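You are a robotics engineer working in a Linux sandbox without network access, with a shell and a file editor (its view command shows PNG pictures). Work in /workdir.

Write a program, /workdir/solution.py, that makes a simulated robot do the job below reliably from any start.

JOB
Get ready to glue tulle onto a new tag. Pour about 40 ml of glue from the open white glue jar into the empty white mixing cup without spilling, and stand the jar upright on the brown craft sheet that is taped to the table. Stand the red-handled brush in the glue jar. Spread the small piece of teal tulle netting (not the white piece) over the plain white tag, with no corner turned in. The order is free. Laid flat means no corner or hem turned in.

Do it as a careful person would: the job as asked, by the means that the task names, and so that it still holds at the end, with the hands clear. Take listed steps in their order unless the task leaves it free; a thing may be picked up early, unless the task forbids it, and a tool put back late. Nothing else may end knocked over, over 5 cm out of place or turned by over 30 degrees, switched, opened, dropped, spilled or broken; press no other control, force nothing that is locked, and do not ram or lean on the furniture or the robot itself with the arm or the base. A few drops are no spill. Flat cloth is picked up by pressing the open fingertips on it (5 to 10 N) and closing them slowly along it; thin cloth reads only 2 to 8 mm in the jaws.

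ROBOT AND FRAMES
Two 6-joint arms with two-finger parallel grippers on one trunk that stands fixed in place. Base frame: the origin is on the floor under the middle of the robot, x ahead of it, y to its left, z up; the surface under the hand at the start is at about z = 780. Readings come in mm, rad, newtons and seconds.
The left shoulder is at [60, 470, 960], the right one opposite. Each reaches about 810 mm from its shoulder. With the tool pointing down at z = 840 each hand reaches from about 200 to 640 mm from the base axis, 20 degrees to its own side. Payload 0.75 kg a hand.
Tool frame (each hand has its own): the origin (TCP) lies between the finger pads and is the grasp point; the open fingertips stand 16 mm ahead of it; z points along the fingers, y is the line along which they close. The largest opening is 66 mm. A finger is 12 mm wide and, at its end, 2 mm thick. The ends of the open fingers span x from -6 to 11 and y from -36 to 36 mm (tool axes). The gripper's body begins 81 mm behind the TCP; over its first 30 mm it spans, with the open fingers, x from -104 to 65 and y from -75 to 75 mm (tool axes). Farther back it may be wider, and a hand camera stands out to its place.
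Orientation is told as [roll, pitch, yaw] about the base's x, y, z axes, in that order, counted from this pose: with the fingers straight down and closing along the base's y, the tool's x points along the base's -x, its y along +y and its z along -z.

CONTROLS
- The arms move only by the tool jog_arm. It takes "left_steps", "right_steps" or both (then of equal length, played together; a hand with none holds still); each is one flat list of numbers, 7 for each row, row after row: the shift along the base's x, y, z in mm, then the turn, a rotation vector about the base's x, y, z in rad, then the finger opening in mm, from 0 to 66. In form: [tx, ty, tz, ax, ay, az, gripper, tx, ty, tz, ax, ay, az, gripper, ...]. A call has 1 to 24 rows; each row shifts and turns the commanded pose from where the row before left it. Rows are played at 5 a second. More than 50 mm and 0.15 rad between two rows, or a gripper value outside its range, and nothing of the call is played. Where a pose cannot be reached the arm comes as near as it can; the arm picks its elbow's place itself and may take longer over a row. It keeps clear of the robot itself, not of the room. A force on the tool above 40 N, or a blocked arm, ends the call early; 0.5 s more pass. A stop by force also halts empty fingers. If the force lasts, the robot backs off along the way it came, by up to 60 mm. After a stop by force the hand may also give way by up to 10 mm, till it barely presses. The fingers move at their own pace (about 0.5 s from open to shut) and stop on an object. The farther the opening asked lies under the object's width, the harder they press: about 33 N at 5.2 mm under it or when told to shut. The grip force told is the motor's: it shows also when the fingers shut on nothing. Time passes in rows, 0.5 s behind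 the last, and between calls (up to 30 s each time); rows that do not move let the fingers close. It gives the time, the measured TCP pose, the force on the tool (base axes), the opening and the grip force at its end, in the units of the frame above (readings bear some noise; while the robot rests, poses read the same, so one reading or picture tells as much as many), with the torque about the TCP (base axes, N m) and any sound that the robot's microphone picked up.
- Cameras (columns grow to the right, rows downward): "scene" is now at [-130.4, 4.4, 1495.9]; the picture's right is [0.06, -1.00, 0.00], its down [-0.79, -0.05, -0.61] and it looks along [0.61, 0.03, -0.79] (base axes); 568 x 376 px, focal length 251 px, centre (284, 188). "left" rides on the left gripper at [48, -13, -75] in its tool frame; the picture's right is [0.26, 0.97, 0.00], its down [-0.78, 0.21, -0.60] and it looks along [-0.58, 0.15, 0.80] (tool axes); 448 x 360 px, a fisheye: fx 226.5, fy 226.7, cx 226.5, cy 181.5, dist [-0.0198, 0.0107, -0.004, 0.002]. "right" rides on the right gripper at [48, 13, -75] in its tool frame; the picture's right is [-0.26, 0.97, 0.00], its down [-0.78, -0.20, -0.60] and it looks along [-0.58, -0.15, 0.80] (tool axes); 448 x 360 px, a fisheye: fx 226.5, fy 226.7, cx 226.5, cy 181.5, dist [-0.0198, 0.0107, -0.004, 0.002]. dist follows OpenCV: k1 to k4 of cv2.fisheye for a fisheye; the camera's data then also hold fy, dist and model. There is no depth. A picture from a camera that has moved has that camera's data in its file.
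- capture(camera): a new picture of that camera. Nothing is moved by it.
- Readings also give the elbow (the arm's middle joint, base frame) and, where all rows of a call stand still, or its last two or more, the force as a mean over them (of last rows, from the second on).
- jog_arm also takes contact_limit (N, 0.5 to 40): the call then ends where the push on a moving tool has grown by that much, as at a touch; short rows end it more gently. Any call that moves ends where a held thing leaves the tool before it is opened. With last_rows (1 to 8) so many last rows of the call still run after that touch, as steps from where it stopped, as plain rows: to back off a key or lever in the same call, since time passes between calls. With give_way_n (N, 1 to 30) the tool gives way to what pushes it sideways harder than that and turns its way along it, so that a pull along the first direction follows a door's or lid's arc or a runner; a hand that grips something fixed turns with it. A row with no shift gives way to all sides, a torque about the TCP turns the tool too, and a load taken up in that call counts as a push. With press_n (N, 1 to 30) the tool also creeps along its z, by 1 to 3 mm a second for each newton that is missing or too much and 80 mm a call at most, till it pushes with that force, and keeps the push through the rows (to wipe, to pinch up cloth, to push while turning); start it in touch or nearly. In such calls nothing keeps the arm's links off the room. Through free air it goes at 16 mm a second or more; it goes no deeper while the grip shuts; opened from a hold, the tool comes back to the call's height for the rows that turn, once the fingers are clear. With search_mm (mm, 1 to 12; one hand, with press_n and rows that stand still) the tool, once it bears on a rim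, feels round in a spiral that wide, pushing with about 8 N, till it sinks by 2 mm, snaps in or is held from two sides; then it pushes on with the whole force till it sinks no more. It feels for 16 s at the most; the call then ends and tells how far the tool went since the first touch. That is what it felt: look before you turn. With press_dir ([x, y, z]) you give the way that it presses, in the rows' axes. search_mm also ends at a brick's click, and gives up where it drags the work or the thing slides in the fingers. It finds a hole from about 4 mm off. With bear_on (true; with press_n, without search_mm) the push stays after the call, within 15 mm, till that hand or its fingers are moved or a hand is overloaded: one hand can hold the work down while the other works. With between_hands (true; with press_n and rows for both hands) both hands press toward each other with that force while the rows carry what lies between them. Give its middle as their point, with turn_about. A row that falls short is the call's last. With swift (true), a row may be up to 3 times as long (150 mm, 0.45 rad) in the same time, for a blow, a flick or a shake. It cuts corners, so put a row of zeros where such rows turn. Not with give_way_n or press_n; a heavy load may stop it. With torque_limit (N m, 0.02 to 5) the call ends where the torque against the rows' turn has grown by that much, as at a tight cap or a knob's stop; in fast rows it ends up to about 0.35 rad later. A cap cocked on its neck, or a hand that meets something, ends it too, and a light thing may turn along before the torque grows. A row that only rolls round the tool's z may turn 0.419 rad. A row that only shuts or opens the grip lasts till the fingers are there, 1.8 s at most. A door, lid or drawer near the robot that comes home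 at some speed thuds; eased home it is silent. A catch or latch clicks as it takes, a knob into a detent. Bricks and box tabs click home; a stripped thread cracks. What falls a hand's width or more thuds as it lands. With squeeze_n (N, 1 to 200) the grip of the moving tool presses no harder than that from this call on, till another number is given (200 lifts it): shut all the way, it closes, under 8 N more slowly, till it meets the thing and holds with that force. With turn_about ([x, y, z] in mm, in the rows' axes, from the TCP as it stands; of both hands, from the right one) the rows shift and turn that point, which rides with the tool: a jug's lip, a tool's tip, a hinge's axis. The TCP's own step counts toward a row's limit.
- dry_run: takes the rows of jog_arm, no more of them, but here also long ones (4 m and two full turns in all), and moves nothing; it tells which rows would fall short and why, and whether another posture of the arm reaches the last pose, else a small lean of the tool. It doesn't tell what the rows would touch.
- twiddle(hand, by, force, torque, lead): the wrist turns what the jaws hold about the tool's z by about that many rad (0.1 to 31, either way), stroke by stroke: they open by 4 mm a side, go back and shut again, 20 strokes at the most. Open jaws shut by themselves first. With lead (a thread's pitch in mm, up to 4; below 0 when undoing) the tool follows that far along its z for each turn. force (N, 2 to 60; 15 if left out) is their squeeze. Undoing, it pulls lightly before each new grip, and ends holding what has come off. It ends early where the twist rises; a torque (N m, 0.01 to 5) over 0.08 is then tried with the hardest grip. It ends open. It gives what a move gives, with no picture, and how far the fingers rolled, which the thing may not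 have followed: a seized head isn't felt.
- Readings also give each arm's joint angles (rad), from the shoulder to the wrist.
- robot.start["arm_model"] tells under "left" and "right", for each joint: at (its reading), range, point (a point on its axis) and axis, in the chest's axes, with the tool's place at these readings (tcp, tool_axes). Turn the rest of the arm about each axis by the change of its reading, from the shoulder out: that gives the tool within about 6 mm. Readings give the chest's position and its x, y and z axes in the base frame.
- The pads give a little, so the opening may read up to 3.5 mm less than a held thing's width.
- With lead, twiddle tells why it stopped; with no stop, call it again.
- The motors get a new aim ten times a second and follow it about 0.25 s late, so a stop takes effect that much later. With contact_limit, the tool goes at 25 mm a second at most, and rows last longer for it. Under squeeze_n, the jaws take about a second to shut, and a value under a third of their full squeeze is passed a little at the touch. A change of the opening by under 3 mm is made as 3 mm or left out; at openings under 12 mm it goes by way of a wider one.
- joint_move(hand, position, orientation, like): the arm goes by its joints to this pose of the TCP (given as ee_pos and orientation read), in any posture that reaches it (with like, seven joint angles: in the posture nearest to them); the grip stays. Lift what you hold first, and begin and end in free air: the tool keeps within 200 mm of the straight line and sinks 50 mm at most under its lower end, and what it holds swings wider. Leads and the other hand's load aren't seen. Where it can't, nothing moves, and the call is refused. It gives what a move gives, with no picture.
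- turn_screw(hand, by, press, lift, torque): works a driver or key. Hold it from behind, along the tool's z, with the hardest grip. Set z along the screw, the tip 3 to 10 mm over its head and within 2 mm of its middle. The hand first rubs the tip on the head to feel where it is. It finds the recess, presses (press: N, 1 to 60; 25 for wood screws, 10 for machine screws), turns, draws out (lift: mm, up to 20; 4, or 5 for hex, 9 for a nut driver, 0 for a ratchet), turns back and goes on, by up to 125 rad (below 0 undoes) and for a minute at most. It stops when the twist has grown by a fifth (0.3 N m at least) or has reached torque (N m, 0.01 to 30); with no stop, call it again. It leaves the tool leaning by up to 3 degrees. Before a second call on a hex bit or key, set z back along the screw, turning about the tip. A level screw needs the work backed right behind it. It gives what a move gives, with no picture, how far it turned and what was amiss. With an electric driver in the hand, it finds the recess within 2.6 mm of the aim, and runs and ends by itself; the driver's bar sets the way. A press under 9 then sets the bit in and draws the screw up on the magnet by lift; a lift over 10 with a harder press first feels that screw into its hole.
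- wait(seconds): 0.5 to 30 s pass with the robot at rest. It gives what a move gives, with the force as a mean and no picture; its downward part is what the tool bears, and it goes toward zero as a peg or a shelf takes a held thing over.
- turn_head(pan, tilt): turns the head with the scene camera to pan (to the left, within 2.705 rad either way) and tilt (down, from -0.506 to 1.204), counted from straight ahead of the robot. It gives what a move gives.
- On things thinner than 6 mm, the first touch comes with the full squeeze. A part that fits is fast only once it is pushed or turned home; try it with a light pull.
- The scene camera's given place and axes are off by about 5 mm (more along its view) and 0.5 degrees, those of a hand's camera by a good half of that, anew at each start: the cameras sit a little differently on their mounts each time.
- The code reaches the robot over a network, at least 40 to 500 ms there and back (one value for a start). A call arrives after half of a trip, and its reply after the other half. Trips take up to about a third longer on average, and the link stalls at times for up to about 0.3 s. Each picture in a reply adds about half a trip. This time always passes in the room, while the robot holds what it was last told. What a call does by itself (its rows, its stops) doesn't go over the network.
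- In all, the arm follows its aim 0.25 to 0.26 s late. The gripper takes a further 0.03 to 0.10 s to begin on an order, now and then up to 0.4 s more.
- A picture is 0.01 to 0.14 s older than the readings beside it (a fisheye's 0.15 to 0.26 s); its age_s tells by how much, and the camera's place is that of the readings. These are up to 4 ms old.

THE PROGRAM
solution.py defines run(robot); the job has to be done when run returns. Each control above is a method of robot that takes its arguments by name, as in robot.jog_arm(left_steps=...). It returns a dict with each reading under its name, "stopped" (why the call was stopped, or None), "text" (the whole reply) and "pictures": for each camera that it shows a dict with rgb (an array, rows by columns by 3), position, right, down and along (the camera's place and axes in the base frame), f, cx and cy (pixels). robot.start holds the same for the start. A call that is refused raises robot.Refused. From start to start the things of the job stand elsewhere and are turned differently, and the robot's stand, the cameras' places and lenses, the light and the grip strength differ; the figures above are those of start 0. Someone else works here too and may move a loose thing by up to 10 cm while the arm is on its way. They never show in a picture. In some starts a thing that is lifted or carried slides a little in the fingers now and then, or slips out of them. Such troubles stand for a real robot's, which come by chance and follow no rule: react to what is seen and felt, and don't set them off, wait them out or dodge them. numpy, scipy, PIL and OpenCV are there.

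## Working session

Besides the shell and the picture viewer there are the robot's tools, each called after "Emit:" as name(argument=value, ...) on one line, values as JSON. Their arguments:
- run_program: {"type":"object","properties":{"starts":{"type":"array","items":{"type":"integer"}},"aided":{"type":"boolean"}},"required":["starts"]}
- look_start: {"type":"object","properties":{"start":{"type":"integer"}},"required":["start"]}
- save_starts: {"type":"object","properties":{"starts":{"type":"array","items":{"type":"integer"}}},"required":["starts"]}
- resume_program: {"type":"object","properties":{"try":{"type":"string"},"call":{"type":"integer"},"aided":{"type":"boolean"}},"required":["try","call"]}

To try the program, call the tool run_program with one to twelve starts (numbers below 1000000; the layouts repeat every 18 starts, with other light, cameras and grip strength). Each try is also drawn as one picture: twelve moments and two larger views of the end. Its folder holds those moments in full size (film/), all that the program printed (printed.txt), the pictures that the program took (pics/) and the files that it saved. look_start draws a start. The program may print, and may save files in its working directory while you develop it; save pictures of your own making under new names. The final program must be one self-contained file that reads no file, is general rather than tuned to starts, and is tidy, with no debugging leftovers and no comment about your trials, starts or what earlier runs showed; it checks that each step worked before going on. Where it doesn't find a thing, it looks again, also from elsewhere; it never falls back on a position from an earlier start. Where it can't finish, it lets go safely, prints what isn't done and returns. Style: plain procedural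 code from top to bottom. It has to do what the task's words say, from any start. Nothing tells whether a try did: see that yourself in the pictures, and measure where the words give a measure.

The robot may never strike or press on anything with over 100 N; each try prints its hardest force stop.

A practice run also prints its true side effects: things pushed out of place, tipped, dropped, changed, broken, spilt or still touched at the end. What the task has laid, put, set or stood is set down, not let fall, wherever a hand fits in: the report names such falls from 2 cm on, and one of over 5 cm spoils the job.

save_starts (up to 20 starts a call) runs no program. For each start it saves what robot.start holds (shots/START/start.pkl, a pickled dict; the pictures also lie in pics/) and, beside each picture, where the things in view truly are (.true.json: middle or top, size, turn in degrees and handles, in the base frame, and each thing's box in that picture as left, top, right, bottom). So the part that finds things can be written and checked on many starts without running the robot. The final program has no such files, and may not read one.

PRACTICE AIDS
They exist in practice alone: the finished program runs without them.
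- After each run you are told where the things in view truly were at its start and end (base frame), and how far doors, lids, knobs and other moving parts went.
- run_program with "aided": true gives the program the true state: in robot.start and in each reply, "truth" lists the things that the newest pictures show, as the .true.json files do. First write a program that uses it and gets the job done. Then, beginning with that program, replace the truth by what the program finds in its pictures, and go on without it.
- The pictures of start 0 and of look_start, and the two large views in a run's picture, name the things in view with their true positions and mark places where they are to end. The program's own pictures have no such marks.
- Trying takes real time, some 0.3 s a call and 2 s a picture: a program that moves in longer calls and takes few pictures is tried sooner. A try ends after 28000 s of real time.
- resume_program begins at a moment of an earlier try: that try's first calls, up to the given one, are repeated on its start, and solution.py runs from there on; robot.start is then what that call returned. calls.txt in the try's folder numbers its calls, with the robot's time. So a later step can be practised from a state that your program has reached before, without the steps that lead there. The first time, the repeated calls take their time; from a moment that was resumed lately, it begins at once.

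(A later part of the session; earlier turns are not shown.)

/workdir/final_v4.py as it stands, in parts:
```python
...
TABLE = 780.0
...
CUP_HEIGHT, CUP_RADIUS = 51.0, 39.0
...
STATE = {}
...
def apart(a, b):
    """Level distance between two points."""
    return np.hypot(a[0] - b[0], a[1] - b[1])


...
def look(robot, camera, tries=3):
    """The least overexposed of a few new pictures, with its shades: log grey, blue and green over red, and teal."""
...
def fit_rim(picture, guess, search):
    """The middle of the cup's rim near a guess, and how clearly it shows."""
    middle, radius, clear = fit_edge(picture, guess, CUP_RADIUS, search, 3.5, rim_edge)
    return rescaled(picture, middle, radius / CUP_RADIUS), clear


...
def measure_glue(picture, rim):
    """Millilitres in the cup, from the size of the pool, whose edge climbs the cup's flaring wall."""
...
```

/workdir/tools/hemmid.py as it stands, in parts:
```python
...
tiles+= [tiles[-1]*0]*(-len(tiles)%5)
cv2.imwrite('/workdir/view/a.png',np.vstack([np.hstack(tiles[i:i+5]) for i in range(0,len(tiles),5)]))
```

Emit:
run_program(starts=[3006,3007,3008,3009,3010,3011,3012,3013,3014,3015,3016,3017])

```text
start 3006: the program ran to its end; ended at 402 s after 259 calls; force stops 0; side effects: none; picture: runs/043_start3006/film.png
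truly, at the start (base frame, mm): glue jar middle [492.0, 261.0, 822.0], turned 80.0 degrees; mixing cup middle [362.0, 340.0, 805.0], turned 40.0 degrees; craft sheet top [740.0, 120.0, 780.0], turned -90.0 degrees; glue brush middle [338.0, -5.0, 785.0], turned -90.0 degrees; tulle piece middle [490.0, -1.0, 783.0], its own corners [[450.0, 30.0, 780.0], [461.0, -42.0, 781.0], [530.0, -34.0, 781.0], [518.0, 41.0, 782.0]], 99% lying open; white chipboard tag top [370.0, 116.0, 781.0], turned -138.0 degrees; white chipboard tag middle [370.0, 116.0, 781.0], turned -138.0 degrees
truly, at the end (base frame, mm): glue jar middle [648.0, 234.0, 823.0], turned 59.0 degrees; mixing cup middle [362.0, 340.0, 805.0], turned 40.0 degrees; craft sheet top [740.0, 120.0, 780.0], turned -90.0 degrees; glue brush middle [658.0, 218.0, 866.0], turned 12.0 degrees; tulle piece middle [375.0, 116.0, 785.0], its own corners [[329.0, 98.0, 782.0], [391.0, 69.0, 782.0], [424.0, 130.0, 782.0], [354.0, 162.0, 787.0]], 97% lying open; white chipboard tag top [370.0, 116.0, 781.0], turned -138.0 degrees; heat tool middle [647.0, -429.0, 805.0], turned -65.0 degrees
The cup holds about 39 ml of glue.

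start 3007: the program ran to its end; ended at 370 s after 182 calls; force stops 0; side effects: none; picture: runs/043_start3007/film.png
truly, at the start (base frame, mm): glue jar middle [459.0, 446.0, 822.0], turned -43.0 degrees; mixing cup middle [308.0, 271.0, 805.0], turned -146.0 degrees; craft sheet top [690.0, 70.0, 780.0], turned -90.0 degrees; glue brush middle [288.0, -55.0, 785.0], turned -90.0 degrees; tulle piece middle [440.0, -51.0, 783.0], its own corners [[400.0, -20.0, 780.0], [411.0, -92.0, 781.0], [480.0, -84.0, 781.0], [468.0, -9.0, 782.0]], 99% lying open; white chipboard tag top [448.0, 129.0, 781.0], turned -145.0 degrees; white chipboard tag middle [448.0, 129.0, 781.0], turned -145.0 degrees
truly, at the end (base frame, mm): glue jar middle [584.0, 190.0, 823.0], turned -67.0 degrees; mixing cup middle [308.0, 271.0, 805.0], turned -146.0 degrees; craft sheet top [690.0, 70.0, 780.0], turned -90.0 degrees; glue brush middle [593.0, 173.0, 865.0], turned 31.0 degrees; tulle piece middle [451.0, 126.0, 784.0], its own corners [[405.0, 143.0, 784.0], [434.0, 78.0, 782.0], [499.0, 105.0, 783.0], [466.0, 174.0, 786.0]], 100% lying open; white chipboard tag top [448.0, 129.0, 781.0], turned -145.0 degrees; heat tool middle [597.0, -479.0, 805.0], turned -65.0 degrees; grey chipboard tag middle [600.0, 630.0, 781.0], turned -88.0 degrees; brown chipboard tag middle [600.0, 430.0, 781.0], turned -87.0 degrees
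truly, parts that move: embosser lever turns from -28 (shut) to 0 (open) degrees: -28 at the start, -28 to -28 on the way, -28 at the end; heat tool switch slides from 0 (shut) to 10 (open) mm: 0 at the start, 0 to 0 on the way, 0 at the end
The cup holds about 38 ml of glue.

start 3008: the program ran to its end; ended at 497 s after 282 calls; force stops 0; side effects: none; picture: runs/043_start3008/film.png
truly, at the start (base frame, mm): glue jar middle [502.0, 291.0, 822.0], turned -167.0 degrees; mixing cup middle [491.0, 174.0, 805.0], turned 109.0 degrees; craft sheet top [740.0, 70.0, 780.0], turned -90.0 degrees; glue brush middle [338.0, -55.0, 785.0], turned -90.0 degrees; tulle piece middle [490.0, -51.0, 783.0], its own corners [[450.0, -20.0, 780.0], [461.0, -92.0, 781.0], [530.0, -84.0, 781.0], [518.0, -9.0, 782.0]], 99% lying open; white chipboard tag top [451.0, 74.0, 781.0], turned -76.0 degrees; white chipboard tag middle [451.0, 74.0, 781.0], turned -76.0 degrees
truly, at the end (base frame, mm): glue jar middle [661.0, 143.0, 823.0], turned -148.0 degrees; mixing cup middle [482.0, 165.0, 805.0], turned 112.0 degrees; craft sheet top [740.0, 70.0, 780.0], turned -90.0 degrees; glue brush middle [661.0, 124.0, 866.0], turned 21.0 degrees; tulle piece middle [453.0, 62.0, 784.0], its own corners [[409.0, 87.0, 785.0], [432.0, 17.0, 781.0], [499.0, 37.0, 782.0], [470.0, 108.0, 790.0]], 98% lying open; white chipboard tag top [451.0, 74.0, 781.0], turned -76.0 degrees; heat tool middle [647.0, -479.0, 805.0], turned -65.0 degrees
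truly, parts that move: heat tool switch slides from 0 (shut) to 10 (open) mm: 0 at the start, 0 to 0 on the way, 0 at the end
The cup holds about 38 ml of glue.

start 3009: the program ran to its end; ended at 354 s after 186 calls; force stops 0; side effects: none; picture: runs/043_start3009/film.png
truly, at the start (base frame, mm): glue jar middle [483.0, 422.0, 822.0], turned -56.0 degrees; mixing cup middle [300.0, 343.0, 805.0], turned -153.0 degrees; craft sheet top [690.0, -30.0, 780.0], turned -90.0 degrees; glue brush middle [288.0, -155.0, 785.0], turned -90.0 degrees; tulle piece middle [440.0, -151.0, 783.0], its own corners [[400.0, -120.0, 780.0], [411.0, -192.0, 781.0], [480.0, -184.0, 781.0], [468.0, -109.0, 782.0]], 99% lying open; white chipboard tag top [353.0, 182.0, 781.0], turned 12.0 degrees; white chipboard tag middle [353.0, 182.0, 781.0], turned 12.0 degrees
truly, at the end (base frame, mm): glue jar middle [582.0, 79.0, 823.0], turned -73.0 degrees; mixing cup middle [300.0, 343.0, 805.0], turned -153.0 degrees; craft sheet top [690.0, -30.0, 780.0], turned -90.0 degrees; glue brush middle [594.0, 64.0, 867.0], turned -9.0 degrees; tulle piece middle [356.0, 179.0, 784.0], its own corners [[311.0, 200.0, 782.0], [335.0, 134.0, 782.0], [402.0, 155.0, 782.0], [374.0, 226.0, 788.0]], 98% lying open; white chipboard tag top [353.0, 182.0, 781.0], turned 12.0 degrees; heat tool middle [597.0, -579.0, 805.0], turned -65.0 degrees; grey chipboard tag middle [600.0, 530.0, 781.0], turned -88.0 degrees
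truly, parts that move: embosser lever turns from -28 (shut) to 0 (open) degrees: -28 at the start, -28 to -28 on the way, -28 at the end; heat tool switch slides from 0 (shut) to 10 (open) mm: 0 at the start, 0 to 0 on the way, 0 at the end
The cup holds about 39 ml of glue.

start 3010: the program ran to its end; ended at 333 s after 180 calls; force stops 0; side effects: none; picture: runs/043_start3010/film.png
truly, at the start (base frame, mm): glue jar middle [504.0, 298.0, 822.0], turned 94.0 degrees; mixing cup middle [361.0, 402.0, 805.0], turned -118.0 degrees; craft sheet top [740.0, 70.0, 780.0], turned -90.0 degrees; glue brush middle [338.0, -55.0, 785.0], turned -90.0 degrees; tulle piece middle [490.0, -51.0, 783.0], its own corners [[450.0, -20.0, 780.0], [461.0, -92.0, 781.0], [530.0, -84.0, 781.0], [518.0, -9.0, 782.0]], 99% lying open; white chipboard tag top [472.0, 180.0, 781.0], turned 93.0 degrees; heat tool middle [647.0, -479.0, 805.0], turned -65.0 degrees; sponge middle [765.0, -480.0, 796.0]; white chipboard tag middle [472.0, 180.0, 781.0], turned 93.0 degrees
truly, at the end (base frame, mm): glue jar middle [655.0, 170.0, 823.0], turned 59.0 degrees; mixing cup middle [361.0, 402.0, 805.0], turned -118.0 degrees; craft sheet top [740.0, 70.0, 780.0], turned -90.0 degrees; glue brush middle [665.0, 154.0, 865.0], turned 29.0 degrees; tulle piece middle [472.0, 172.0, 784.0], its own corners [[431.0, 202.0, 783.0], [443.0, 132.0, 781.0], [512.0, 140.0, 783.0], [499.0, 215.0, 787.0]], 98% lying open; white chipboard tag top [472.0, 180.0, 781.0], turned 93.0 degrees; heat tool middle [647.0, -479.0, 805.0], turned -65.0 degrees
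The cup holds about 44 ml of glue.

start 3011: the program ran to its end; ended at 279 s after 147 calls; force stops 0; side effects: none; picture: runs/043_start3011/film.png
truly, at the start (base frame, mm): glue jar middle [394.0, 213.0, 822.0], turned -102.0 degrees; mixing cup middle [351.0, 367.0, 805.0], turned 166.0 degrees; craft sheet top [740.0, 120.0, 780.0], turned -90.0 degrees; glue brush middle [338.0, -5.0, 785.0], turned -90.0 degrees; tulle piece middle [490.0, -1.0, 783.0], its own corners [[450.0, 30.0, 780.0], [461.0, -42.0, 781.0], [530.0, -34.0, 781.0], [518.0, 41.0, 782.0]], 99% lying open; white chipboard tag top [345.0, 95.0, 781.0], turned 15.0 degrees; white chipboard tag middle [345.0, 95.0, 781.0], turned 15.0 degrees; brown chipboard tag middle [650.0, 480.0, 781.0], turned -87.0 degrees; tulle piece middle [688.0, 341.0, 783.0], its own corners [[625.0, 386.0, 781.0], [628.0, 288.0, 781.0], [750.0, 288.0, 781.0], [747.0, 395.0, 782.0]], 92% lying open
truly, at the end (base frame, mm): glue jar middle [638.0, 231.0, 823.0], turned -108.0 degrees; mixing cup middle [351.0, 367.0, 805.0], turned 166.0 degrees; craft sheet top [740.0, 120.0, 780.0], turned -90.0 degrees; glue brush middle [650.0, 217.0, 865.0], turned 33.0 degrees; tulle piece middle [351.0, 93.0, 785.0], its own corners [[315.0, 59.0, 782.0], [388.0, 60.0, 782.0], [388.0, 129.0, 781.0], [311.0, 121.0, 786.0]], 94% lying open; white chipboard tag top [345.0, 95.0, 781.0], turned 15.0 degrees; heat tool middle [647.0, -429.0, 805.0], turned -65.0 degrees
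The cup holds about 39 ml of glue.

start 3012: the program ran to its end; ended at 249 s after 140 calls; force stops 0; side effects: none; picture: runs/043_start3012/film.png
truly, at the start (base frame, mm): glue jar middle [405.0, 181.0, 822.0], turned -79.0 degrees; mixing cup middle [359.0, 297.0, 805.0], turned 107.0 degrees; craft sheet top [690.0, 70.0, 780.0], turned -90.0 degrees; glue brush middle [288.0, -55.0, 785.0], turned -90.0 degrees; tulle piece middle [440.0, -51.0, 783.0], its own corners [[400.0, -20.0, 780.0], [411.0, -92.0, 781.0], [480.0, -84.0, 781.0], [468.0, -9.0, 782.0]], 99% lying open; white chipboard tag top [377.0, 74.0, 781.0], turned -86.0 degrees; white chipboard tag middle [377.0, 74.0, 781.0], turned -86.0 degrees; brown chipboard tag middle [600.0, 430.0, 781.0], turned -87.0 degrees; tulle piece middle [638.0, 291.0, 783.0], its own corners [[575.0, 336.0, 781.0], [578.0, 238.0, 781.0], [700.0, 238.0, 781.0], [697.0, 345.0, 782.0]], 92% lying open; grey chipboard tag middle [600.0, 630.0, 781.0], turned -88.0 degrees
truly, at the end (base frame, mm): glue jar middle [587.0, 169.0, 823.0], turned -88.0 degrees; mixing cup middle [359.0, 297.0, 805.0], turned 107.0 degrees; craft sheet top [690.0, 70.0, 780.0], turned -90.0 degrees; glue brush middle [598.0, 154.0, 865.0], turned 27.0 degrees; tulle piece middle [376.0, 71.0, 784.0], its own corners [[331.0, 92.0, 783.0], [354.0, 26.0, 781.0], [421.0, 45.0, 783.0], [395.0, 118.0, 785.0]], 100% lying open; white chipboard tag top [377.0, 74.0, 781.0], turned -86.0 degrees; heat tool middle [597.0, -479.0, 805.0], turned -65.0 degrees; grey chipboard tag middle [600.0, 630.0, 781.0], turned -88.0 degrees; brown chipboard tag middle [600.0, 430.0, 781.0], turned -87.0 degrees
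truly, parts that move: heat tool switch slides from 0 (shut) to 10 (open) mm: 0 at the start, 0 to 0 on the way, 0 at the end
The cup holds about 39 ml of glue.

start 3013: the program ran to its end; ended at 280 s after 147 calls; force stops 0; side effects: none; picture: runs/043_start3013/film.png
truly, at the start (base frame, mm): glue jar middle [437.0, 342.0, 822.0], turned 111.0 degrees; mixing cup middle [314.0, 261.0, 805.0], turned -131.0 degrees; craft sheet top [690.0, 70.0, 780.0], turned -90.0 degrees; glue brush middle [288.0, -55.0, 785.0], turned -90.0 degrees; tulle piece middle [440.0, -51.0, 783.0], its own corners [[400.0, -20.0, 780.0], [411.0, -92.0, 781.0], [480.0, -84.0, 781.0], [468.0, -9.0, 782.0]], 99% lying open; white chipboard tag top [464.0, 196.0, 782.0], turned -22.0 degrees; white chipboard tag middle [464.0, 196.0, 781.0], turned -22.0 degrees
truly, at the end (base frame, mm): glue jar middle [580.0, 183.0, 823.0], turned 120.0 degrees; mixing cup middle [314.0, 261.0, 805.0], turned -131.0 degrees; craft sheet top [690.0, 70.0, 780.0], turned -90.0 degrees; glue brush middle [591.0, 168.0, 866.0], turned 24.0 degrees; tulle piece middle [466.0, 189.0, 785.0], its own corners [[430.0, 226.0, 784.0], [431.0, 153.0, 782.0], [501.0, 151.0, 782.0], [496.0, 228.0, 789.0]], 99% lying open; white chipboard tag top [464.0, 196.0, 782.0], turned -22.0 degrees; heat tool middle [597.0, -479.0, 805.0], turned -65.0 degrees; grey chipboard tag middle [600.0, 630.0, 781.0], turned -88.0 degrees; brown chipboard tag middle [600.0, 430.0, 781.0], turned -87.0 degrees
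truly, parts that move: heat tool switch slides from 0 (shut) to 10 (open) mm: 0 at the start, 0 to 0 on the way, 0 at the end
The cup holds about 38 ml of glue.

start 3014: the program ran to its end; ended at 268 s after 160 calls; force stops 0; side effects: none; picture: runs/043_start3014/film.png
truly, at the start (base frame, mm): glue jar middle [487.0, 345.0, 822.0], turned 70.0 degrees; mixing cup middle [320.0, 322.0, 805.0], turned -117.0 degrees; craft sheet top [740.0, 120.0, 780.0], turned -90.0 degrees; glue brush middle [338.0, -5.0, 785.0], turned -90.0 degrees; tulle piece middle [490.0, -1.0, 783.0], its own corners [[450.0, 30.0, 780.0], [461.0, -42.0, 781.0], [530.0, -34.0, 781.0], [518.0, 41.0, 782.0]], 99% lying open; white chipboard tag top [419.0, 120.0, 781.0], turned -44.0 degrees; white chipboard tag middle [419.0, 120.0, 781.0], turned -44.0 degrees
truly, at the end (base frame, mm): glue jar middle [640.0, 224.0, 823.0], turned 81.0 degrees; mixing cup middle [320.0, 322.0, 805.0], turned -117.0 degrees; craft sheet top [740.0, 120.0, 780.0], turned -90.0 degrees; glue brush middle [647.0, 207.0, 865.0], turned 31.0 degrees; tulle piece middle [419.0, 114.0, 784.0], its own corners [[368.0, 116.0, 786.0], [418.0, 64.0, 781.0], [470.0, 109.0, 783.0], [417.0, 165.0, 787.0]], 100% lying open; white chipboard tag top [419.0, 120.0, 781.0], turned -44.0 degrees; heat tool middle [647.0, -429.0, 805.0], turned -65.0 degrees
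truly, parts that move: heat tool switch slides from 0 (shut) to 10 (open) mm: 0 at the start, 0 to 0 on the way, 0 at the end
The cup holds about 41 ml of glue.

start 3015: the program ran to its end; ended at 401 s after 246 calls; force stops 0; side effects: none; picture: runs/043_start3015/film.png
truly, at the start (base frame, mm): glue jar middle [499.0, 396.0, 822.0], turned -91.0 degrees; mixing cup middle [348.0, 353.0, 805.0], turned -27.0 degrees; craft sheet top [740.0, 70.0, 780.0], turned -90.0 degrees; glue brush middle [338.0, -55.0, 785.0], turned -90.0 degrees; tulle piece middle [490.0, -51.0, 783.0], its own corners [[450.0, -20.0, 780.0], [461.0, -92.0, 781.0], [530.0, -84.0, 781.0], [518.0, -9.0, 782.0]], 99% lying open; white chipboard tag top [455.0, 140.0, 781.0], turned -141.0 degrees; white chipboard tag middle [455.0, 140.0, 781.0], turned -141.0 degrees
truly, at the end (base frame, mm): glue jar middle [622.0, 174.0, 823.0], turned -89.0 degrees; mixing cup middle [348.0, 353.0, 805.0], turned -27.0 degrees; craft sheet top [740.0, 70.0, 780.0], turned -90.0 degrees; glue brush middle [625.0, 156.0, 866.0], turned 22.0 degrees; tulle piece middle [460.0, 128.0, 785.0], its own corners [[412.0, 146.0, 789.0], [443.0, 81.0, 782.0], [507.0, 107.0, 783.0], [472.0, 173.0, 796.0]], 98% lying open; white chipboard tag top [455.0, 140.0, 781.0], turned -141.0 degrees; heat tool middle [647.0, -479.0, 805.0], turned -65.0 degrees
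truly, parts that move: heat tool switch slides from 0 (shut) to 10 (open) mm: 0 at the start, 0 to 0 on the way, 0 at the end
The cup holds about 40 ml of glue.

start 3016: the program ran to its end; ended at 326 s after 168 calls; force stops 0; side effects: none; picture: runs/043_start3016/film.png
truly, at the start (base frame, mm): glue jar middle [419.0, 249.0, 822.0], turned 84.0 degrees; mixing cup middle [309.0, 356.0, 805.0], turned -153.0 degrees; craft sheet top [690.0, 70.0, 780.0], turned -90.0 degrees; glue brush middle [288.0, -55.0, 785.0], turned -90.0 degrees; tulle piece middle [440.0, -51.0, 783.0], its own corners [[400.0, -20.0, 780.0], [411.0, -92.0, 781.0], [480.0, -84.0, 781.0], [468.0, -9.0, 782.0]], 99% lying open; white chipboard tag top [433.0, 109.0, 781.0], turned 47.0 degrees; white chipboard tag middle [433.0, 109.0, 781.0], turned 47.0 degrees; brown chipboard tag middle [600.0, 430.0, 781.0], turned -87.0 degrees; tulle piece middle [638.0, 291.0, 783.0], its own corners [[575.0, 336.0, 781.0], [578.0, 238.0, 781.0], [700.0, 238.0, 781.0], [697.0, 345.0, 782.0]], 92% lying open
truly, at the end (base frame, mm): glue jar middle [591.0, 175.0, 823.0], turned 70.0 degrees; mixing cup middle [309.0, 356.0, 805.0], turned -153.0 degrees; craft sheet top [690.0, 70.0, 780.0], turned -90.0 degrees; glue brush middle [594.0, 156.0, 866.0], turned 25.0 degrees; tulle piece middle [435.0, 107.0, 784.0], its own corners [[420.0, 156.0, 784.0], [388.0, 90.0, 781.0], [450.0, 57.0, 783.0], [482.0, 126.0, 788.0]], 99% lying open; white chipboard tag top [433.0, 109.0, 781.0], turned 47.0 degrees; heat tool middle [597.0, -479.0, 805.0], turned -65.0 degrees; grey chipboard tag middle [600.0, 630.0, 781.0], turned -88.0 degrees; brown chipboard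 tag middle [600.0, 430.0, 781.0], turned -87.0 degrees
The cup holds about 41 ml of glue.

start 3017: the program ran to its end; ended at 348 s after 195 calls; force stops 0; side effects: none; picture: runs/043_start3017/film.png
truly, at the start (base frame, mm): glue jar middle [423.0, 470.0, 822.0], turned 128.0 degrees; mixing cup middle [271.0, 485.0, 805.0], turned -111.0 degrees; craft sheet top [690.0, -30.0, 780.0], turned -90.0 degrees; glue brush middle [288.0, -155.0, 785.0], turned -90.0 degrees; tulle piece middle [440.0, -151.0, 783.0], its own corners [[400.0, -120.0, 780.0], [411.0, -192.0, 781.0], [480.0, -184.0, 781.0], [468.0, -109.0, 782.0]], 99% lying open; white chipboard tag top [352.0, 313.0, 781.0], turned 139.0 degrees; white chipboard tag middle [352.0, 313.0, 781.0], turned 139.0 degrees; brown chipboard tag middle [600.0, 330.0, 781.0], turned -87.0 degrees; grey chipboard tag middle [600.0, 530.0, 781.0], turned -88.0 degrees
truly, at the end (base frame, mm): glue jar middle [577.0, 71.0, 823.0], turned 72.0 degrees; mixing cup middle [271.0, 485.0, 805.0], turned -111.0 degrees; craft sheet top [690.0, -30.0, 780.0], turned -90.0 degrees; glue brush middle [580.0, 52.0, 866.0], turned -2.0 degrees; tulle piece middle [352.0, 309.0, 784.0], its own corners [[337.0, 357.0, 782.0], [304.0, 294.0, 782.0], [364.0, 259.0, 783.0], [399.0, 328.0, 784.0]], 100% lying open; white chipboard tag top [352.0, 313.0, 781.0], turned 139.0 degrees; white chipboard tag middle [352.0, 313.0, 781.0], turned 139.0 degrees; heat tool middle [597.0, -579.0, 805.0], turned -65.0 degrees; grey chipboard tag middle [600.0, 530.0, 781.0], turned -88.0 degrees
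truly, parts that move: embosser lever turns from -28 (shut) to 0 (open) degrees: -28 at the start, -28 to -28 on the way, -28 at the end
The cup holds about 49 ml of glue.
```

```bash
cd /workdir; cat tools/pourseq.py; python3 tools/pourseq.py 043; cat tools/cupcourse.py
```

```text
import sys, json, glob, numpy as np, cv2
from PIL import Image
exec(open('/workdir/final_v3.py').read())
STATE.update(mount={}, seen={})
class R:
    def __init__(s, p): s.p = p
    def capture(s, camera): return dict(pictures={camera: s.p})
CUPS = [(362,340),(308,271),(491,174),(300,343),(361,402),(351,367),(359,297),(314,261),(320,322),(348,353),(309,356),(271,485),(357,429),(284,288),(425,441),(287,153),(352,231),(330,199)]
for d in sorted(sum([glob.glob(f'/workdir/runs/{r}*') for r in sys.argv[1:]], [])):
    g = np.r_[CUPS[int(d.split('start')[1]) % 18], TABLE + CUP_HEIGHT]; groups = []; last = -9
    for f in sorted(glob.glob(d + '/pics/*_left.png')):
        p = json.load(open(f[:-4] + '.json'))
        if not (p['position'][2] < 1005 and apart(p['position'], g) < 60): continue
        p['rgb'] = np.array(Image.open(f).convert('RGB')); pic = look(R(p), 'left', 1); n = int(f[-12:-9])
        if n - last > 2: groups.append([])
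        last = n
        if len(groups[-1]) >= 3: continue
        rim, clear = fit_rim(pic, g, 20)
        if clear > 0.36: groups[-1].append(measure_glue(pic, rim))
    print(d[14:], [round(float(np.median(x))) for x in groups if x], flush=True)
043_start3006 [0, 0, 6, 22, 25, 31, 35, 37, 39]
043_start3007 [5, 2, 0, 14, 30, 38]
043_start3008 [0, 14, 0, 15, 29, 32, 33, 34, 35, 35, 36, 35, 35, 34, 35, 34, 34, 34, 36, 35, 35, 36, 38, 38, 41]
043_start3009 [1, 0, 5, 17, 22, 31, 35, 39]
043_start3010 [0, 0, 1, 21, 27, 40, 30, 44]
043_start3011 [0, 2, 2, 24, 35, 39]
043_start3012 [0, 0, 0, 4, 26, 39]
043_start3013 [3, 1, 1, 4, 11, 32, 38]
043_start3014 [1, 2, 1, 5, 12, 32, 37, 42]
043_start3015 [0, 1, 3, 16, 35, 40]
043_start3016 [0, 0, 0, 2, 17, 32, 42]
043_start3017 [0, 0, 0, 14, 30, 33, 37, 37, 46]
import sys, json, glob, numpy as np, cv2
from PIL import Image
exec(open('/workdir/final_v1.py').read())
run_dir, cx, cy = sys.argv[1], float(sys.argv[2]), float(sys.argv[3])
STATE.update(mount={}, seen={})
class R:
    def __init__(s, p): s.p = p
    def capture(s, camera): return dict(pictures={camera: s.p})
for f in sorted(glob.glob(run_dir + '/pics/*_left.png')):
    d = json.load(open(f[:-4] + '.json')); d['rgb'] = np.array(Image.open(f).convert('RGB'))
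    if 'position' not in d: print(d.keys()); break
    pic = look(R(d), 'left', 1)
    g = np.array([cx, cy, TABLE + CUP_HEIGHT])
    px = project(pic, g)
    if not (30 < px[0] < 420 and 20 < px[1] < 340): continue
    rim, clear = fit_rim(pic, g, 20)
    if clear > 0.3: print(f[-12:-4], np.round(rim, 1), round(float(clear), 2), 'cam', np.round(pic['position']))
```

View /workdir/runs/043_start3008/film.png

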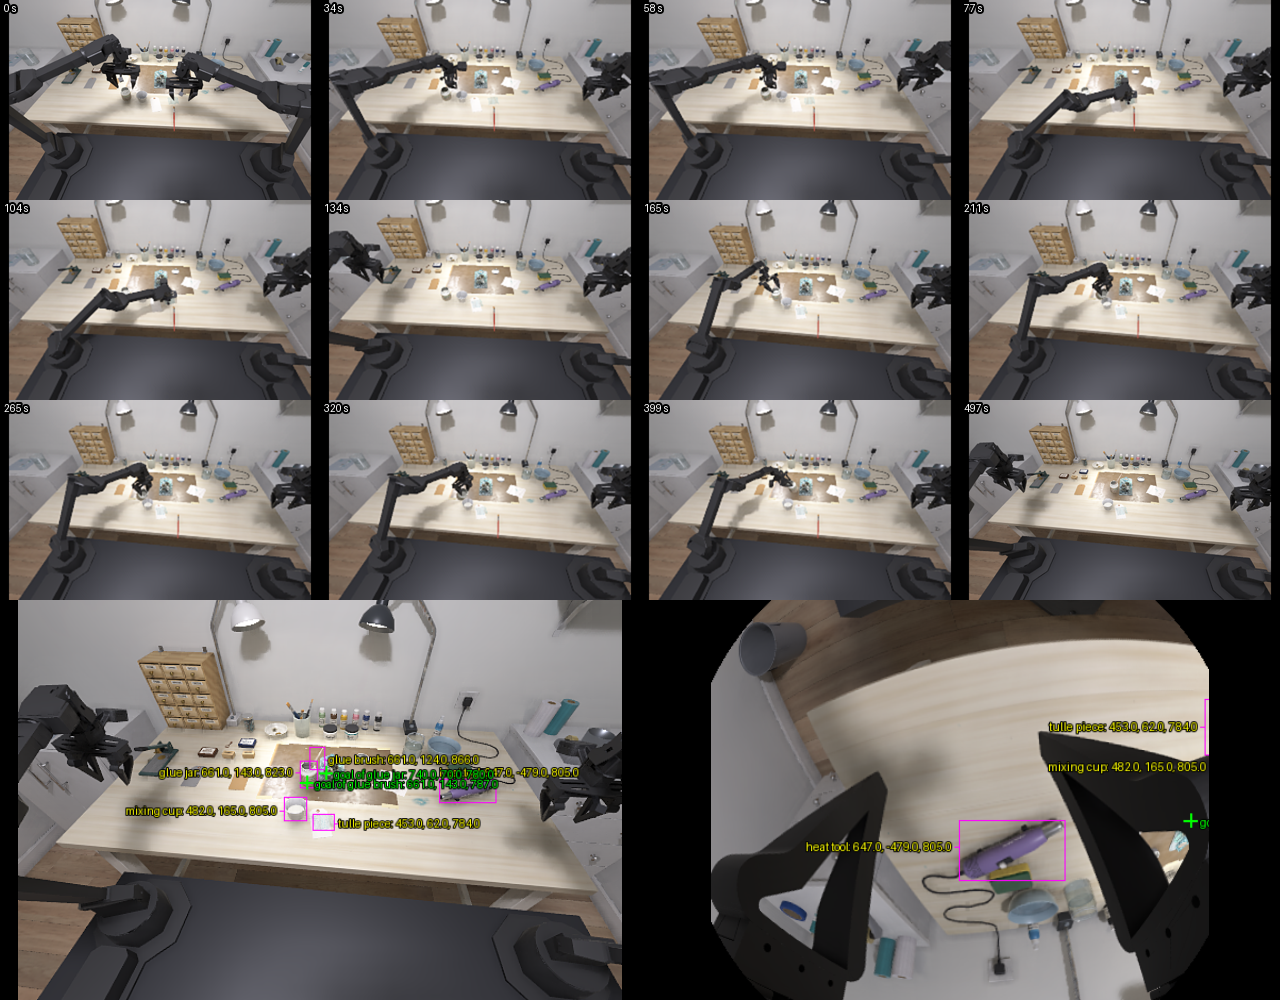

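```bash
cd /workdir && cat > tools/pourpics.py <<'E'
import sys, json, glob, numpy as np, cv2
from PIL import Image
exec(open('/workdir/final_v4.py').read())
STATE.update(mount={}, seen={})
class R:
    def __init__(s, p): s.p = p
    def capture(s, camera): return dict(pictures={camera: s.p})
CUPS = [(362,340),(308,271),(491,174),(300,343),(361,402),(351,367),(359,297),(314,261),(320,322),(348,353),(309,356),(271,485),(357,429),(284,288),(425,441),(287,153),(352,231),(330,199)]
d = '/workdir/runs/' + sys.argv[1]
g = np.r_[CUPS[int(d.split('start')[1]) % 18], TABLE + CUP_HEIGHT]; last = -9; out = []
for f in sorted(glob.glob(d + '/pics/*_left.png')):
    p = json.load(open(f[:-4] + '.json'))
    if not (p['position'][2] < 1005 and apart(p['position'], g) < 70): continue
    p['rgb'] = np.array(Image.open(f).convert('RGB')); pic = look(R(p), 'left', 1); n = int(f[-12:-9])
    rim, clear = fit_rim(pic, g, 25)
    v = measure_glue(pic, rim) if clear > 0.36 else -1
    if n - last > 2: print(); print(n, np.round(rim), np.round(p['position']), end=' '); out.append((n, f, v))
    print(f'{v:.1f}', end=' '); last = n
pick = [out[int(k)] for k in sys.argv[2:]]
ims = []
for n, f, v in pick:
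    im = cv2.imread(f); cv2.putText(im, f'{n}: {v:.0f}', (5, 20), 0, 0.6, (0, 0, 255), 2); ims.append(im)
while len(ims) % 3: ims.append(0 * ims[0])
if ims: cv2.imwrite('/workdir/view/a.png', np.vstack([np.hstack(ims[k:k + 3]) for k in range(0, len(ims), 3)]))
E
python3 tools/pourpics.py 043_start3008 2 5 8 14 20 24
```

```text
124 [492. 174. 842.] [537. 205. 997.] 0.0 0.0 
130 [487. 174. 835.] [485. 143. 992.] 4.2 13.4 16.8 
136 [487. 174. 835.] [487. 143. 995.] 0.0 0.0 0.0 
141 [488. 174. 835.] [487. 141. 982.] 15.1 15.0 15.4 
147 [487. 175. 835.] [485. 140. 982.] 28.5 28.8 28.0 
153 [486. 174. 834.] [487. 141. 981.] 34.0 31.4 31.8 
158 [480. 167. 834.] [487. 142. 984.] 33.9 33.7 33.7 
164 [480. 166. 835.] [488. 141. 983.] 33.7 34.2 34.2 
170 [479. 166. 834.] [487. 142. 986.] 34.4 34.7 34.5 
175 [479. 165. 835.] [486. 141. 983.] 33.3 33.3 33.6 
181 [479. 165. 834.] [486. 142. 983.] 35.0 34.6 34.6 
186 [479. 165. 834.] [485. 142. 983.] 34.0 34.7 34.6 
192 [479. 165. 835.] [487. 141. 980.] 33.8 34.3 34.1 
198 [479. 165. 835.] [487. 141. 983.] 33.2 33.3 33.1 
203 [479. 165. 835.] [488. 141. 984.] 33.7 33.8 34.2 
209 [479. 165. 835.] [488. 141. 984.] 33.1 33.9 33.6 34.2 
215 [478. 165. 835.] [487. 141. 985.] 33.8 34.0 33.9 
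221 [479. 165. 835.] [488. 141. 984.] 33.4 33.3 33.7 
226 [479. 165. 835.] [488. 141. 982.] 34.0 33.9 33.6 
232 [479. 165. 835.] [488. 142. 983.] 35.0 34.4 33.8 
237 [479. 165. 835.] [486. 141. 984.] 35.0 34.8 34.2 
243 [478. 165. 835.] [487. 141. 983.] 34.9 36.4 36.2 
248 [478. 165. 835.] [486. 142. 982.] 36.5 36.0 36.2 
254 [478. 164. 834.] [488. 142. 981.] 37.3 37.6 36.7 
259 [478. 165. 835.] [487. 141. 984.] 37.8 38.0 38.7 
```

View /workdir/view/a.png

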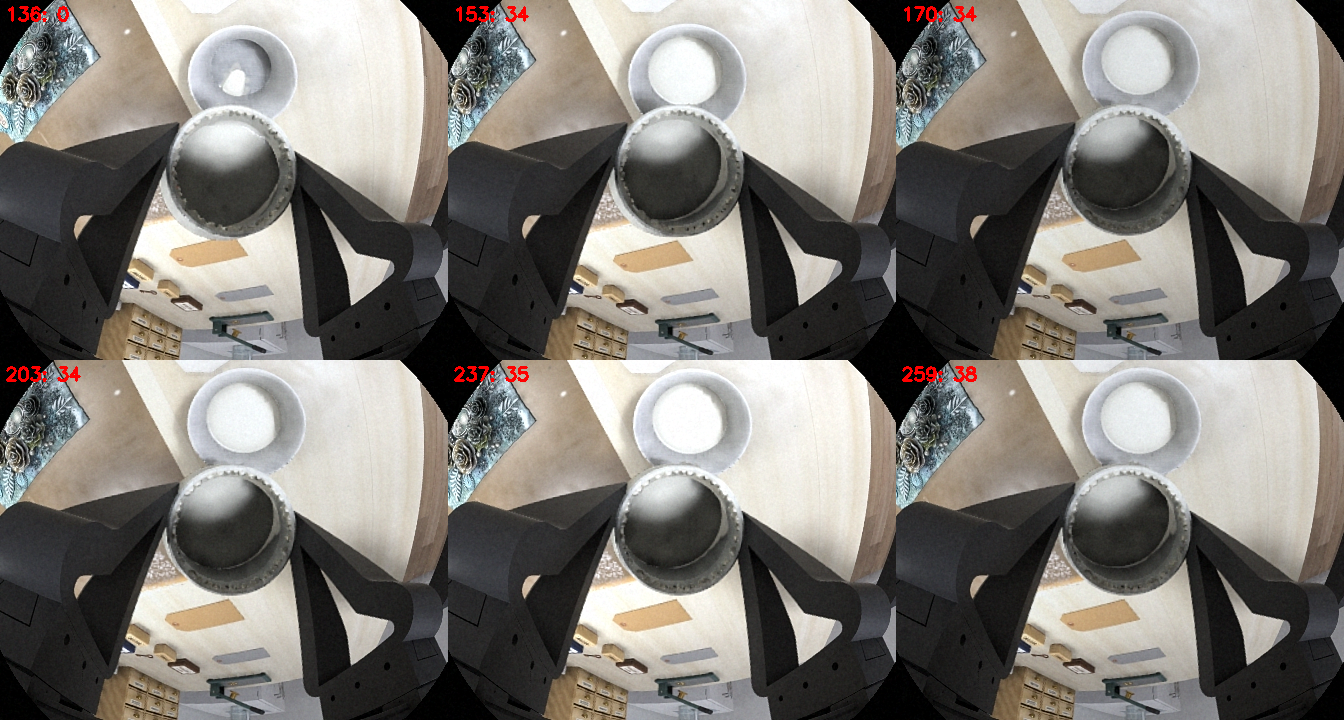

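```bash
cd /workdir && python3 tools/pourpics.py 043_start3017 3 4 5 6 7 8; echo; grep -n "" runs/043_start3017/calls.txt | sed -n 120,135p | cut -c1-150; cat src/30_rings.py
```

```text
125 [265. 481. 826.] [254. 427. 998.] 6.3 0.0 
131 [269. 479. 831.] [255. 507. 990.] 0.0 0.0 0.0 
137 [268. 479. 831.] [256. 507. 991.] 0.0 0.0 0.0 
142 [269. 479. 832.] [257. 508. 991.] 14.0 15.9 13.4 
148 [269. 479. 830.] [257. 509. 990.] 26.7 33.9 29.5 
154 [268. 479. 830.] [256. 509. 988.] 29.1 37.1 33.5 
159 [269. 479. 830.] [257. 509. 989.] 34.3 40.5 36.9 
165 [269. 479. 829.] [256. 509. 990.] 37.0 44.8 36.3 
170 [268. 480. 825.] [258. 509. 990.] 52.1 46.1 51.8 
120:120 209.3 s jog_arm
121:121 212.9 s jog_arm
122:122 212.9 s capture
123:123 213.1 s capture
124:124 213.3 s capture
125:125 217.9 s jog_arm
126:126 221.4 s jog_arm
127:127 221.5 s capture
128:128 221.7 s capture
129:129 221.9 s capture
130:130 226.4 s jog_arm
131:131 230.0 s jog_arm
132:132 230.0 s capture
133:133 230.2 s capture
134:134 230.4 s capture
135:135 234.9 s jog_arm
# ---------------------------------------------------------------- finding the jar and the cup

def spokes(normal, count):
    """Unit directions all round a normal."""
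    across = unit(np.cross(normal, [0.3, 0.9, 0.1]))
    angles = np.arange(count) * 2 * np.pi / count
    return np.outer(np.cos(angles), across) + np.outer(np.sin(angles), np.cross(normal, across))


def circles(middle, radii, normal=UP, count=72):
    """Points of circles: one row for each angle, one column for each radius."""
    return middle + spokes(normal, count)[:, None, :] * np.atleast_1d(radii)[None, :, None]


def fit_rings(picture, rings, guess, search, normal=UP, allowed=None, spread=0.15):
    """Middle of concentric edges, and the share of them that shows.

    Each ring is an image that rises outward there, its radius and the slope (per mm) that counts as an edge.
    """
    cell = max(0.5, 0.8 * np.linalg.norm(guess - picture['position']) / picture['f'], search / 150)
    largest = max(ring[1] for ring in rings)
    points = grid(guess, search + 1.4 * largest, cell, *spokes(normal, 4)[:2])
    barred = np.linalg.norm(points - guess, axis=2) > search
    if allowed:
        barred |= ~allowed(points)
    slopes = []
    for image, radius, clear in rings:
        slope_y, slope_x = (np.nan_to_num(g) / cell for g in np.gradient(sample(picture, points, image)))
        size = np.hypot(slope_x, slope_y) + clear
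        slopes.append((slope_x / size, slope_y / size, radius))
    reach = int(1.35 * largest / cell)
    y, x = np.mgrid[-reach:reach + 1, -reach:reach + 1] * cell
    r = np.hypot(x, y) + 1e-6
    best = -1.0, guess
    for scale in np.exp(np.arange(-spread, spread + 0.001, 0.025)):
        score = 0
        for slope_x, slope_y, radius in slopes:
            band = np.exp(-0.5 * ((r - radius * scale) / max(0.8, cell)) ** 2)
            band /= band.sum() * len(rings)
            score = (score + cv2.filter2D(slope_x, -1, band * x / r, borderType=cv2.BORDER_CONSTANT)
                     + cv2.filter2D(slope_y, -1, band * y / r, borderType=cv2.BORDER_CONSTANT))
        score[barred] = -1
        place = np.unravel_index(score.argmax(), score.shape)
        if score[place] > best[0]:
            best = score[place], rescaled(picture, points[place], scale)
    return best[1], best[0]


def slope(polar, sigma):
    """The outward rise per mm of a shade that is sampled along spokes in steps of 0.2 mm."""
    return gaussian_filter1d(polar, sigma, 1, order=1) / 0.2


def rim_edge(polar):
    """The cup's rim shows as a fall of blue and a sharp step in grey."""
    grey = polar[..., GREY]
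    return 0.3 * np.nan_to_num(abs(slope(grey, 3) - slope(grey, 10))) - slope(polar[..., BLUE], 3)


def pool_edge(polar):
    """The pool's edge shows as a rise of blue, a sharp step in grey and a dark line just outside."""
    grey = polar[..., GREY]
    step = np.nan_to_num(np.maximum(abs(slope(grey, 2)) - abs(slope(grey, 6)), 0))
    dark = np.roll(np.gradient(slope(grey, 3.5), 0.2, axis=1), -2, 1)
    return slope(polar[..., BLUE], 3) + step + 0.2 * dark


def fit_edge(picture, guess, radius, search, spread, kind):
    """Middle, radius and clearness of a round edge of some kind in the level plane through `guess`."""
    middle, directions = np.array(guess, float), spokes(UP, 120)
    for reach, span in ((search, spread), (search / 4, spread / 2), (0.4, 1)):
        margin, count = int((1.5 * reach + 3) / 0.2), int(span / 0.2)
        radii = radius + 0.2 * np.arange(-count - margin, count + margin + 1)
        polar = gaussian_filter1d(sample(picture, circles(middle, radii, UP, 120)), 1.0, 0, mode='wrap')
        edge = np.nan_to_num(np.tanh(kind(polar) / 0.04))
        shifts = grid(np.zeros(3), reach * 1.01, reach / 6).reshape(-1, 3)
        columns = np.round(shifts @ directions.T / 0.2).astype(int)[..., None] + margin + np.arange(2 * count + 1)
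        scores = edge[np.arange(120)[:, None], columns].mean(1)
        best = scores.max(1).argmax()
        weights = np.maximum(scores[best] - scores[best].max() + 0.01, 0)
        middle, radius = middle + shifts[best], weights @ radii[margin:-margin] / weights.sum()
    return middle, radius, scores.max()


def fit_rim(picture, guess, search):
    """The middle of the cup's rim near a guess, and how clearly it shows."""
    middle, radius, clear = fit_edge(picture, guess, CUP_RADIUS, search, 3.5, rim_edge)
    return rescaled(picture, middle, radius / CUP_RADIUS), clear


def fit_crust(picture, guess, normal=UP, search=4.0):
    """Middle of the beaded ring of dried glue on the jar's lip, and how clearly it stands out."""
    image = np.log(picture['rgb'].mean(2) + 25)
    radii = np.arange(15, 33, 0.15)
    middle, angles = np.array(guess, float), np.arange(256) * 2 * np.pi / 256
    across, along = spokes(normal, 4)[:2]
    for reach in (search, 1.5, 0.6):
        polar = np.nan_to_num(sample(picture, circles(middle, radii, normal, 256), image), nan=5.0)
        ripple = gaussian_filter1d(polar, 1.0, 0, mode='wrap') - gaussian_filter1d(polar, 2.0, 0, mode='wrap')
        ripple = gaussian_filter1d(np.sqrt(gaussian_filter1d(ripple ** 2, 3, 0, mode='wrap')), 1.5, 1)
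        ripple /= ripple + np.percentile(ripple, 93) + 1e-9
        best = None
        for u, v in product(np.linspace(-reach, reach, max(13, int(3 * reach))), repeat=2):
            shift = np.round((u * np.cos(angles) + v * np.sin(angles)) / 0.15).astype(int)
            columns = np.clip(np.arange(30, 90) + shift[:, None], 0, len(radii) - 1)
            profile = np.take_along_axis(ripple, columns, 1).mean(0)
            if best is None or profile.max() > best[0].max():
                best = profile, u, v
        profile, u, v = best
        weight = np.maximum(profile - (0.7 * profile.max() + 0.3 * np.median(profile)), 0) + 1e-9
        radius = weight @ radii[30:90] / weight.sum()
        middle = rescaled(picture, middle + u * across + v * along, radius / CRUST_RADIUS)
    return middle, profile.max() - np.median(profile)


def blueness(shades):
    """Blue over red, without the black robot and the teal things."""
    return np.where((shades[..., GREY] > -1.25) & ~(smooth(shades[..., TEAL], 2) > 0.05), shades[..., BLUE], np.nan)


def round_things(picture, near, search, other):
    """Up to two round things that aren't known to be the `other` one, each measured both as the cup and as the jar."""
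    shades = against_table(picture, near)
    rim_plane, mouth_plane = (np.r_[near[:2], TABLE + height] for height in (CUP_HEIGHT, JAR_HEIGHT))
    grey = np.where(smooth(shades[..., TEAL], 4) > 0.05, np.nan, shades[..., GREY])
    blue = np.where(picture['rgb'].max(2) > 252, 0.0, blueness(shades))
    mouth_rings = [(grey, MOUTH_RADIUS, 0.03), (-np.clip(blue, -0.1, 0.15), 31.0, 0.01)]
    rim_rings = [(-np.clip(blue, -0.03, 0.3), CUP_RADIUS, 0.01)]
    rings, guess = (rim_rings, rim_plane) if other == 'jar' else (mouth_rings, mouth_plane)
    taken = [STATE['seen'][other]['at']] if other in STATE['seen'] else []

    def allowed(points):
        free = [np.linalg.norm(points - on_plane(picture, at, guess), axis=2) > 45 for at in taken]
        return on_workplace(points) & (np.linalg.norm(points - SHOULDER['left'], axis=2) < 710) & np.all(free, 0)

    for _ in range(2):
        middle, outline = fit_rings(picture, rings, guess, search, allowed=allowed, spread=0.1)
        taken.append(middle)
        rim, clear = fit_rim(picture, on_plane(picture, middle, rim_plane), 9)
        mouth = on_plane(picture, middle, mouth_plane)
        mouth, share = fit_rings(picture, mouth_rings[:1], mouth, 15 if other == 'jar' else 5, spread=0.1)
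        inner, lip = np.nan_to_num(sample(picture, circles(mouth, [18, 25.5]), shades[..., GREY])).T
        if outline > 0.28:
            yield dict(rim=rim, clear=clear, mouth=mouth, share=share, dark=np.median(lip) - np.percentile(inner, 25))


def find_cup(picture, near, search):
    """The middle of the cup's rim: a clean round edge that is bluer inside, with no dark mouth within it."""
    for thing in round_things(picture, near, search, 'jar'):
        misfit = abs(thing['rim'][2] - TABLE - CUP_HEIGHT - 4)
        score = thing['clear'] - 0.6 * max(0, thing['dark'] - 0.4) - 0.01 * max(0, misfit - 14)
        if score > 0.36:
            return dict(at=thing['rim'], score=score)
    return None


def find_jar(picture, near, search):
    """The middle of the jar's mouth: a pale ring that is much darker inside."""
    for thing in round_things(picture, near, search, 'cup'):
        score = thing['share'] + 0.5 * (min(thing['dark'], 1.0) - thing['clear'])
        if thing['share'] > 0.45 and score > 0.58 and thing['mouth'][2] > TABLE + JAR_HEIGHT - 15:
            return dict(at=thing['mouth'], score=score)
    return None


def measure_glue(picture, rim):
    """Millilitres in the cup, from the size of the pool, whose edge climbs the cup's flaring wall."""
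    _, radius, _ = fit_edge(picture, rim - 34 * UP, 29.5, 2.0, 5.0, pool_edge)
    levels = np.arange(0, CUP_DEPTH, 0.25)
    radii, height = CUP_FLOOR + CUP_FLARE * levels, (picture['position'] - rim)[2]
    volumes = np.pi * levels * (CUP_FLOOR ** 2 + CUP_FLOOR * radii + radii ** 2) / 3000
    return np.interp(radius / (height + 34), radii / (height + CUP_DEPTH - levels), volumes)
```

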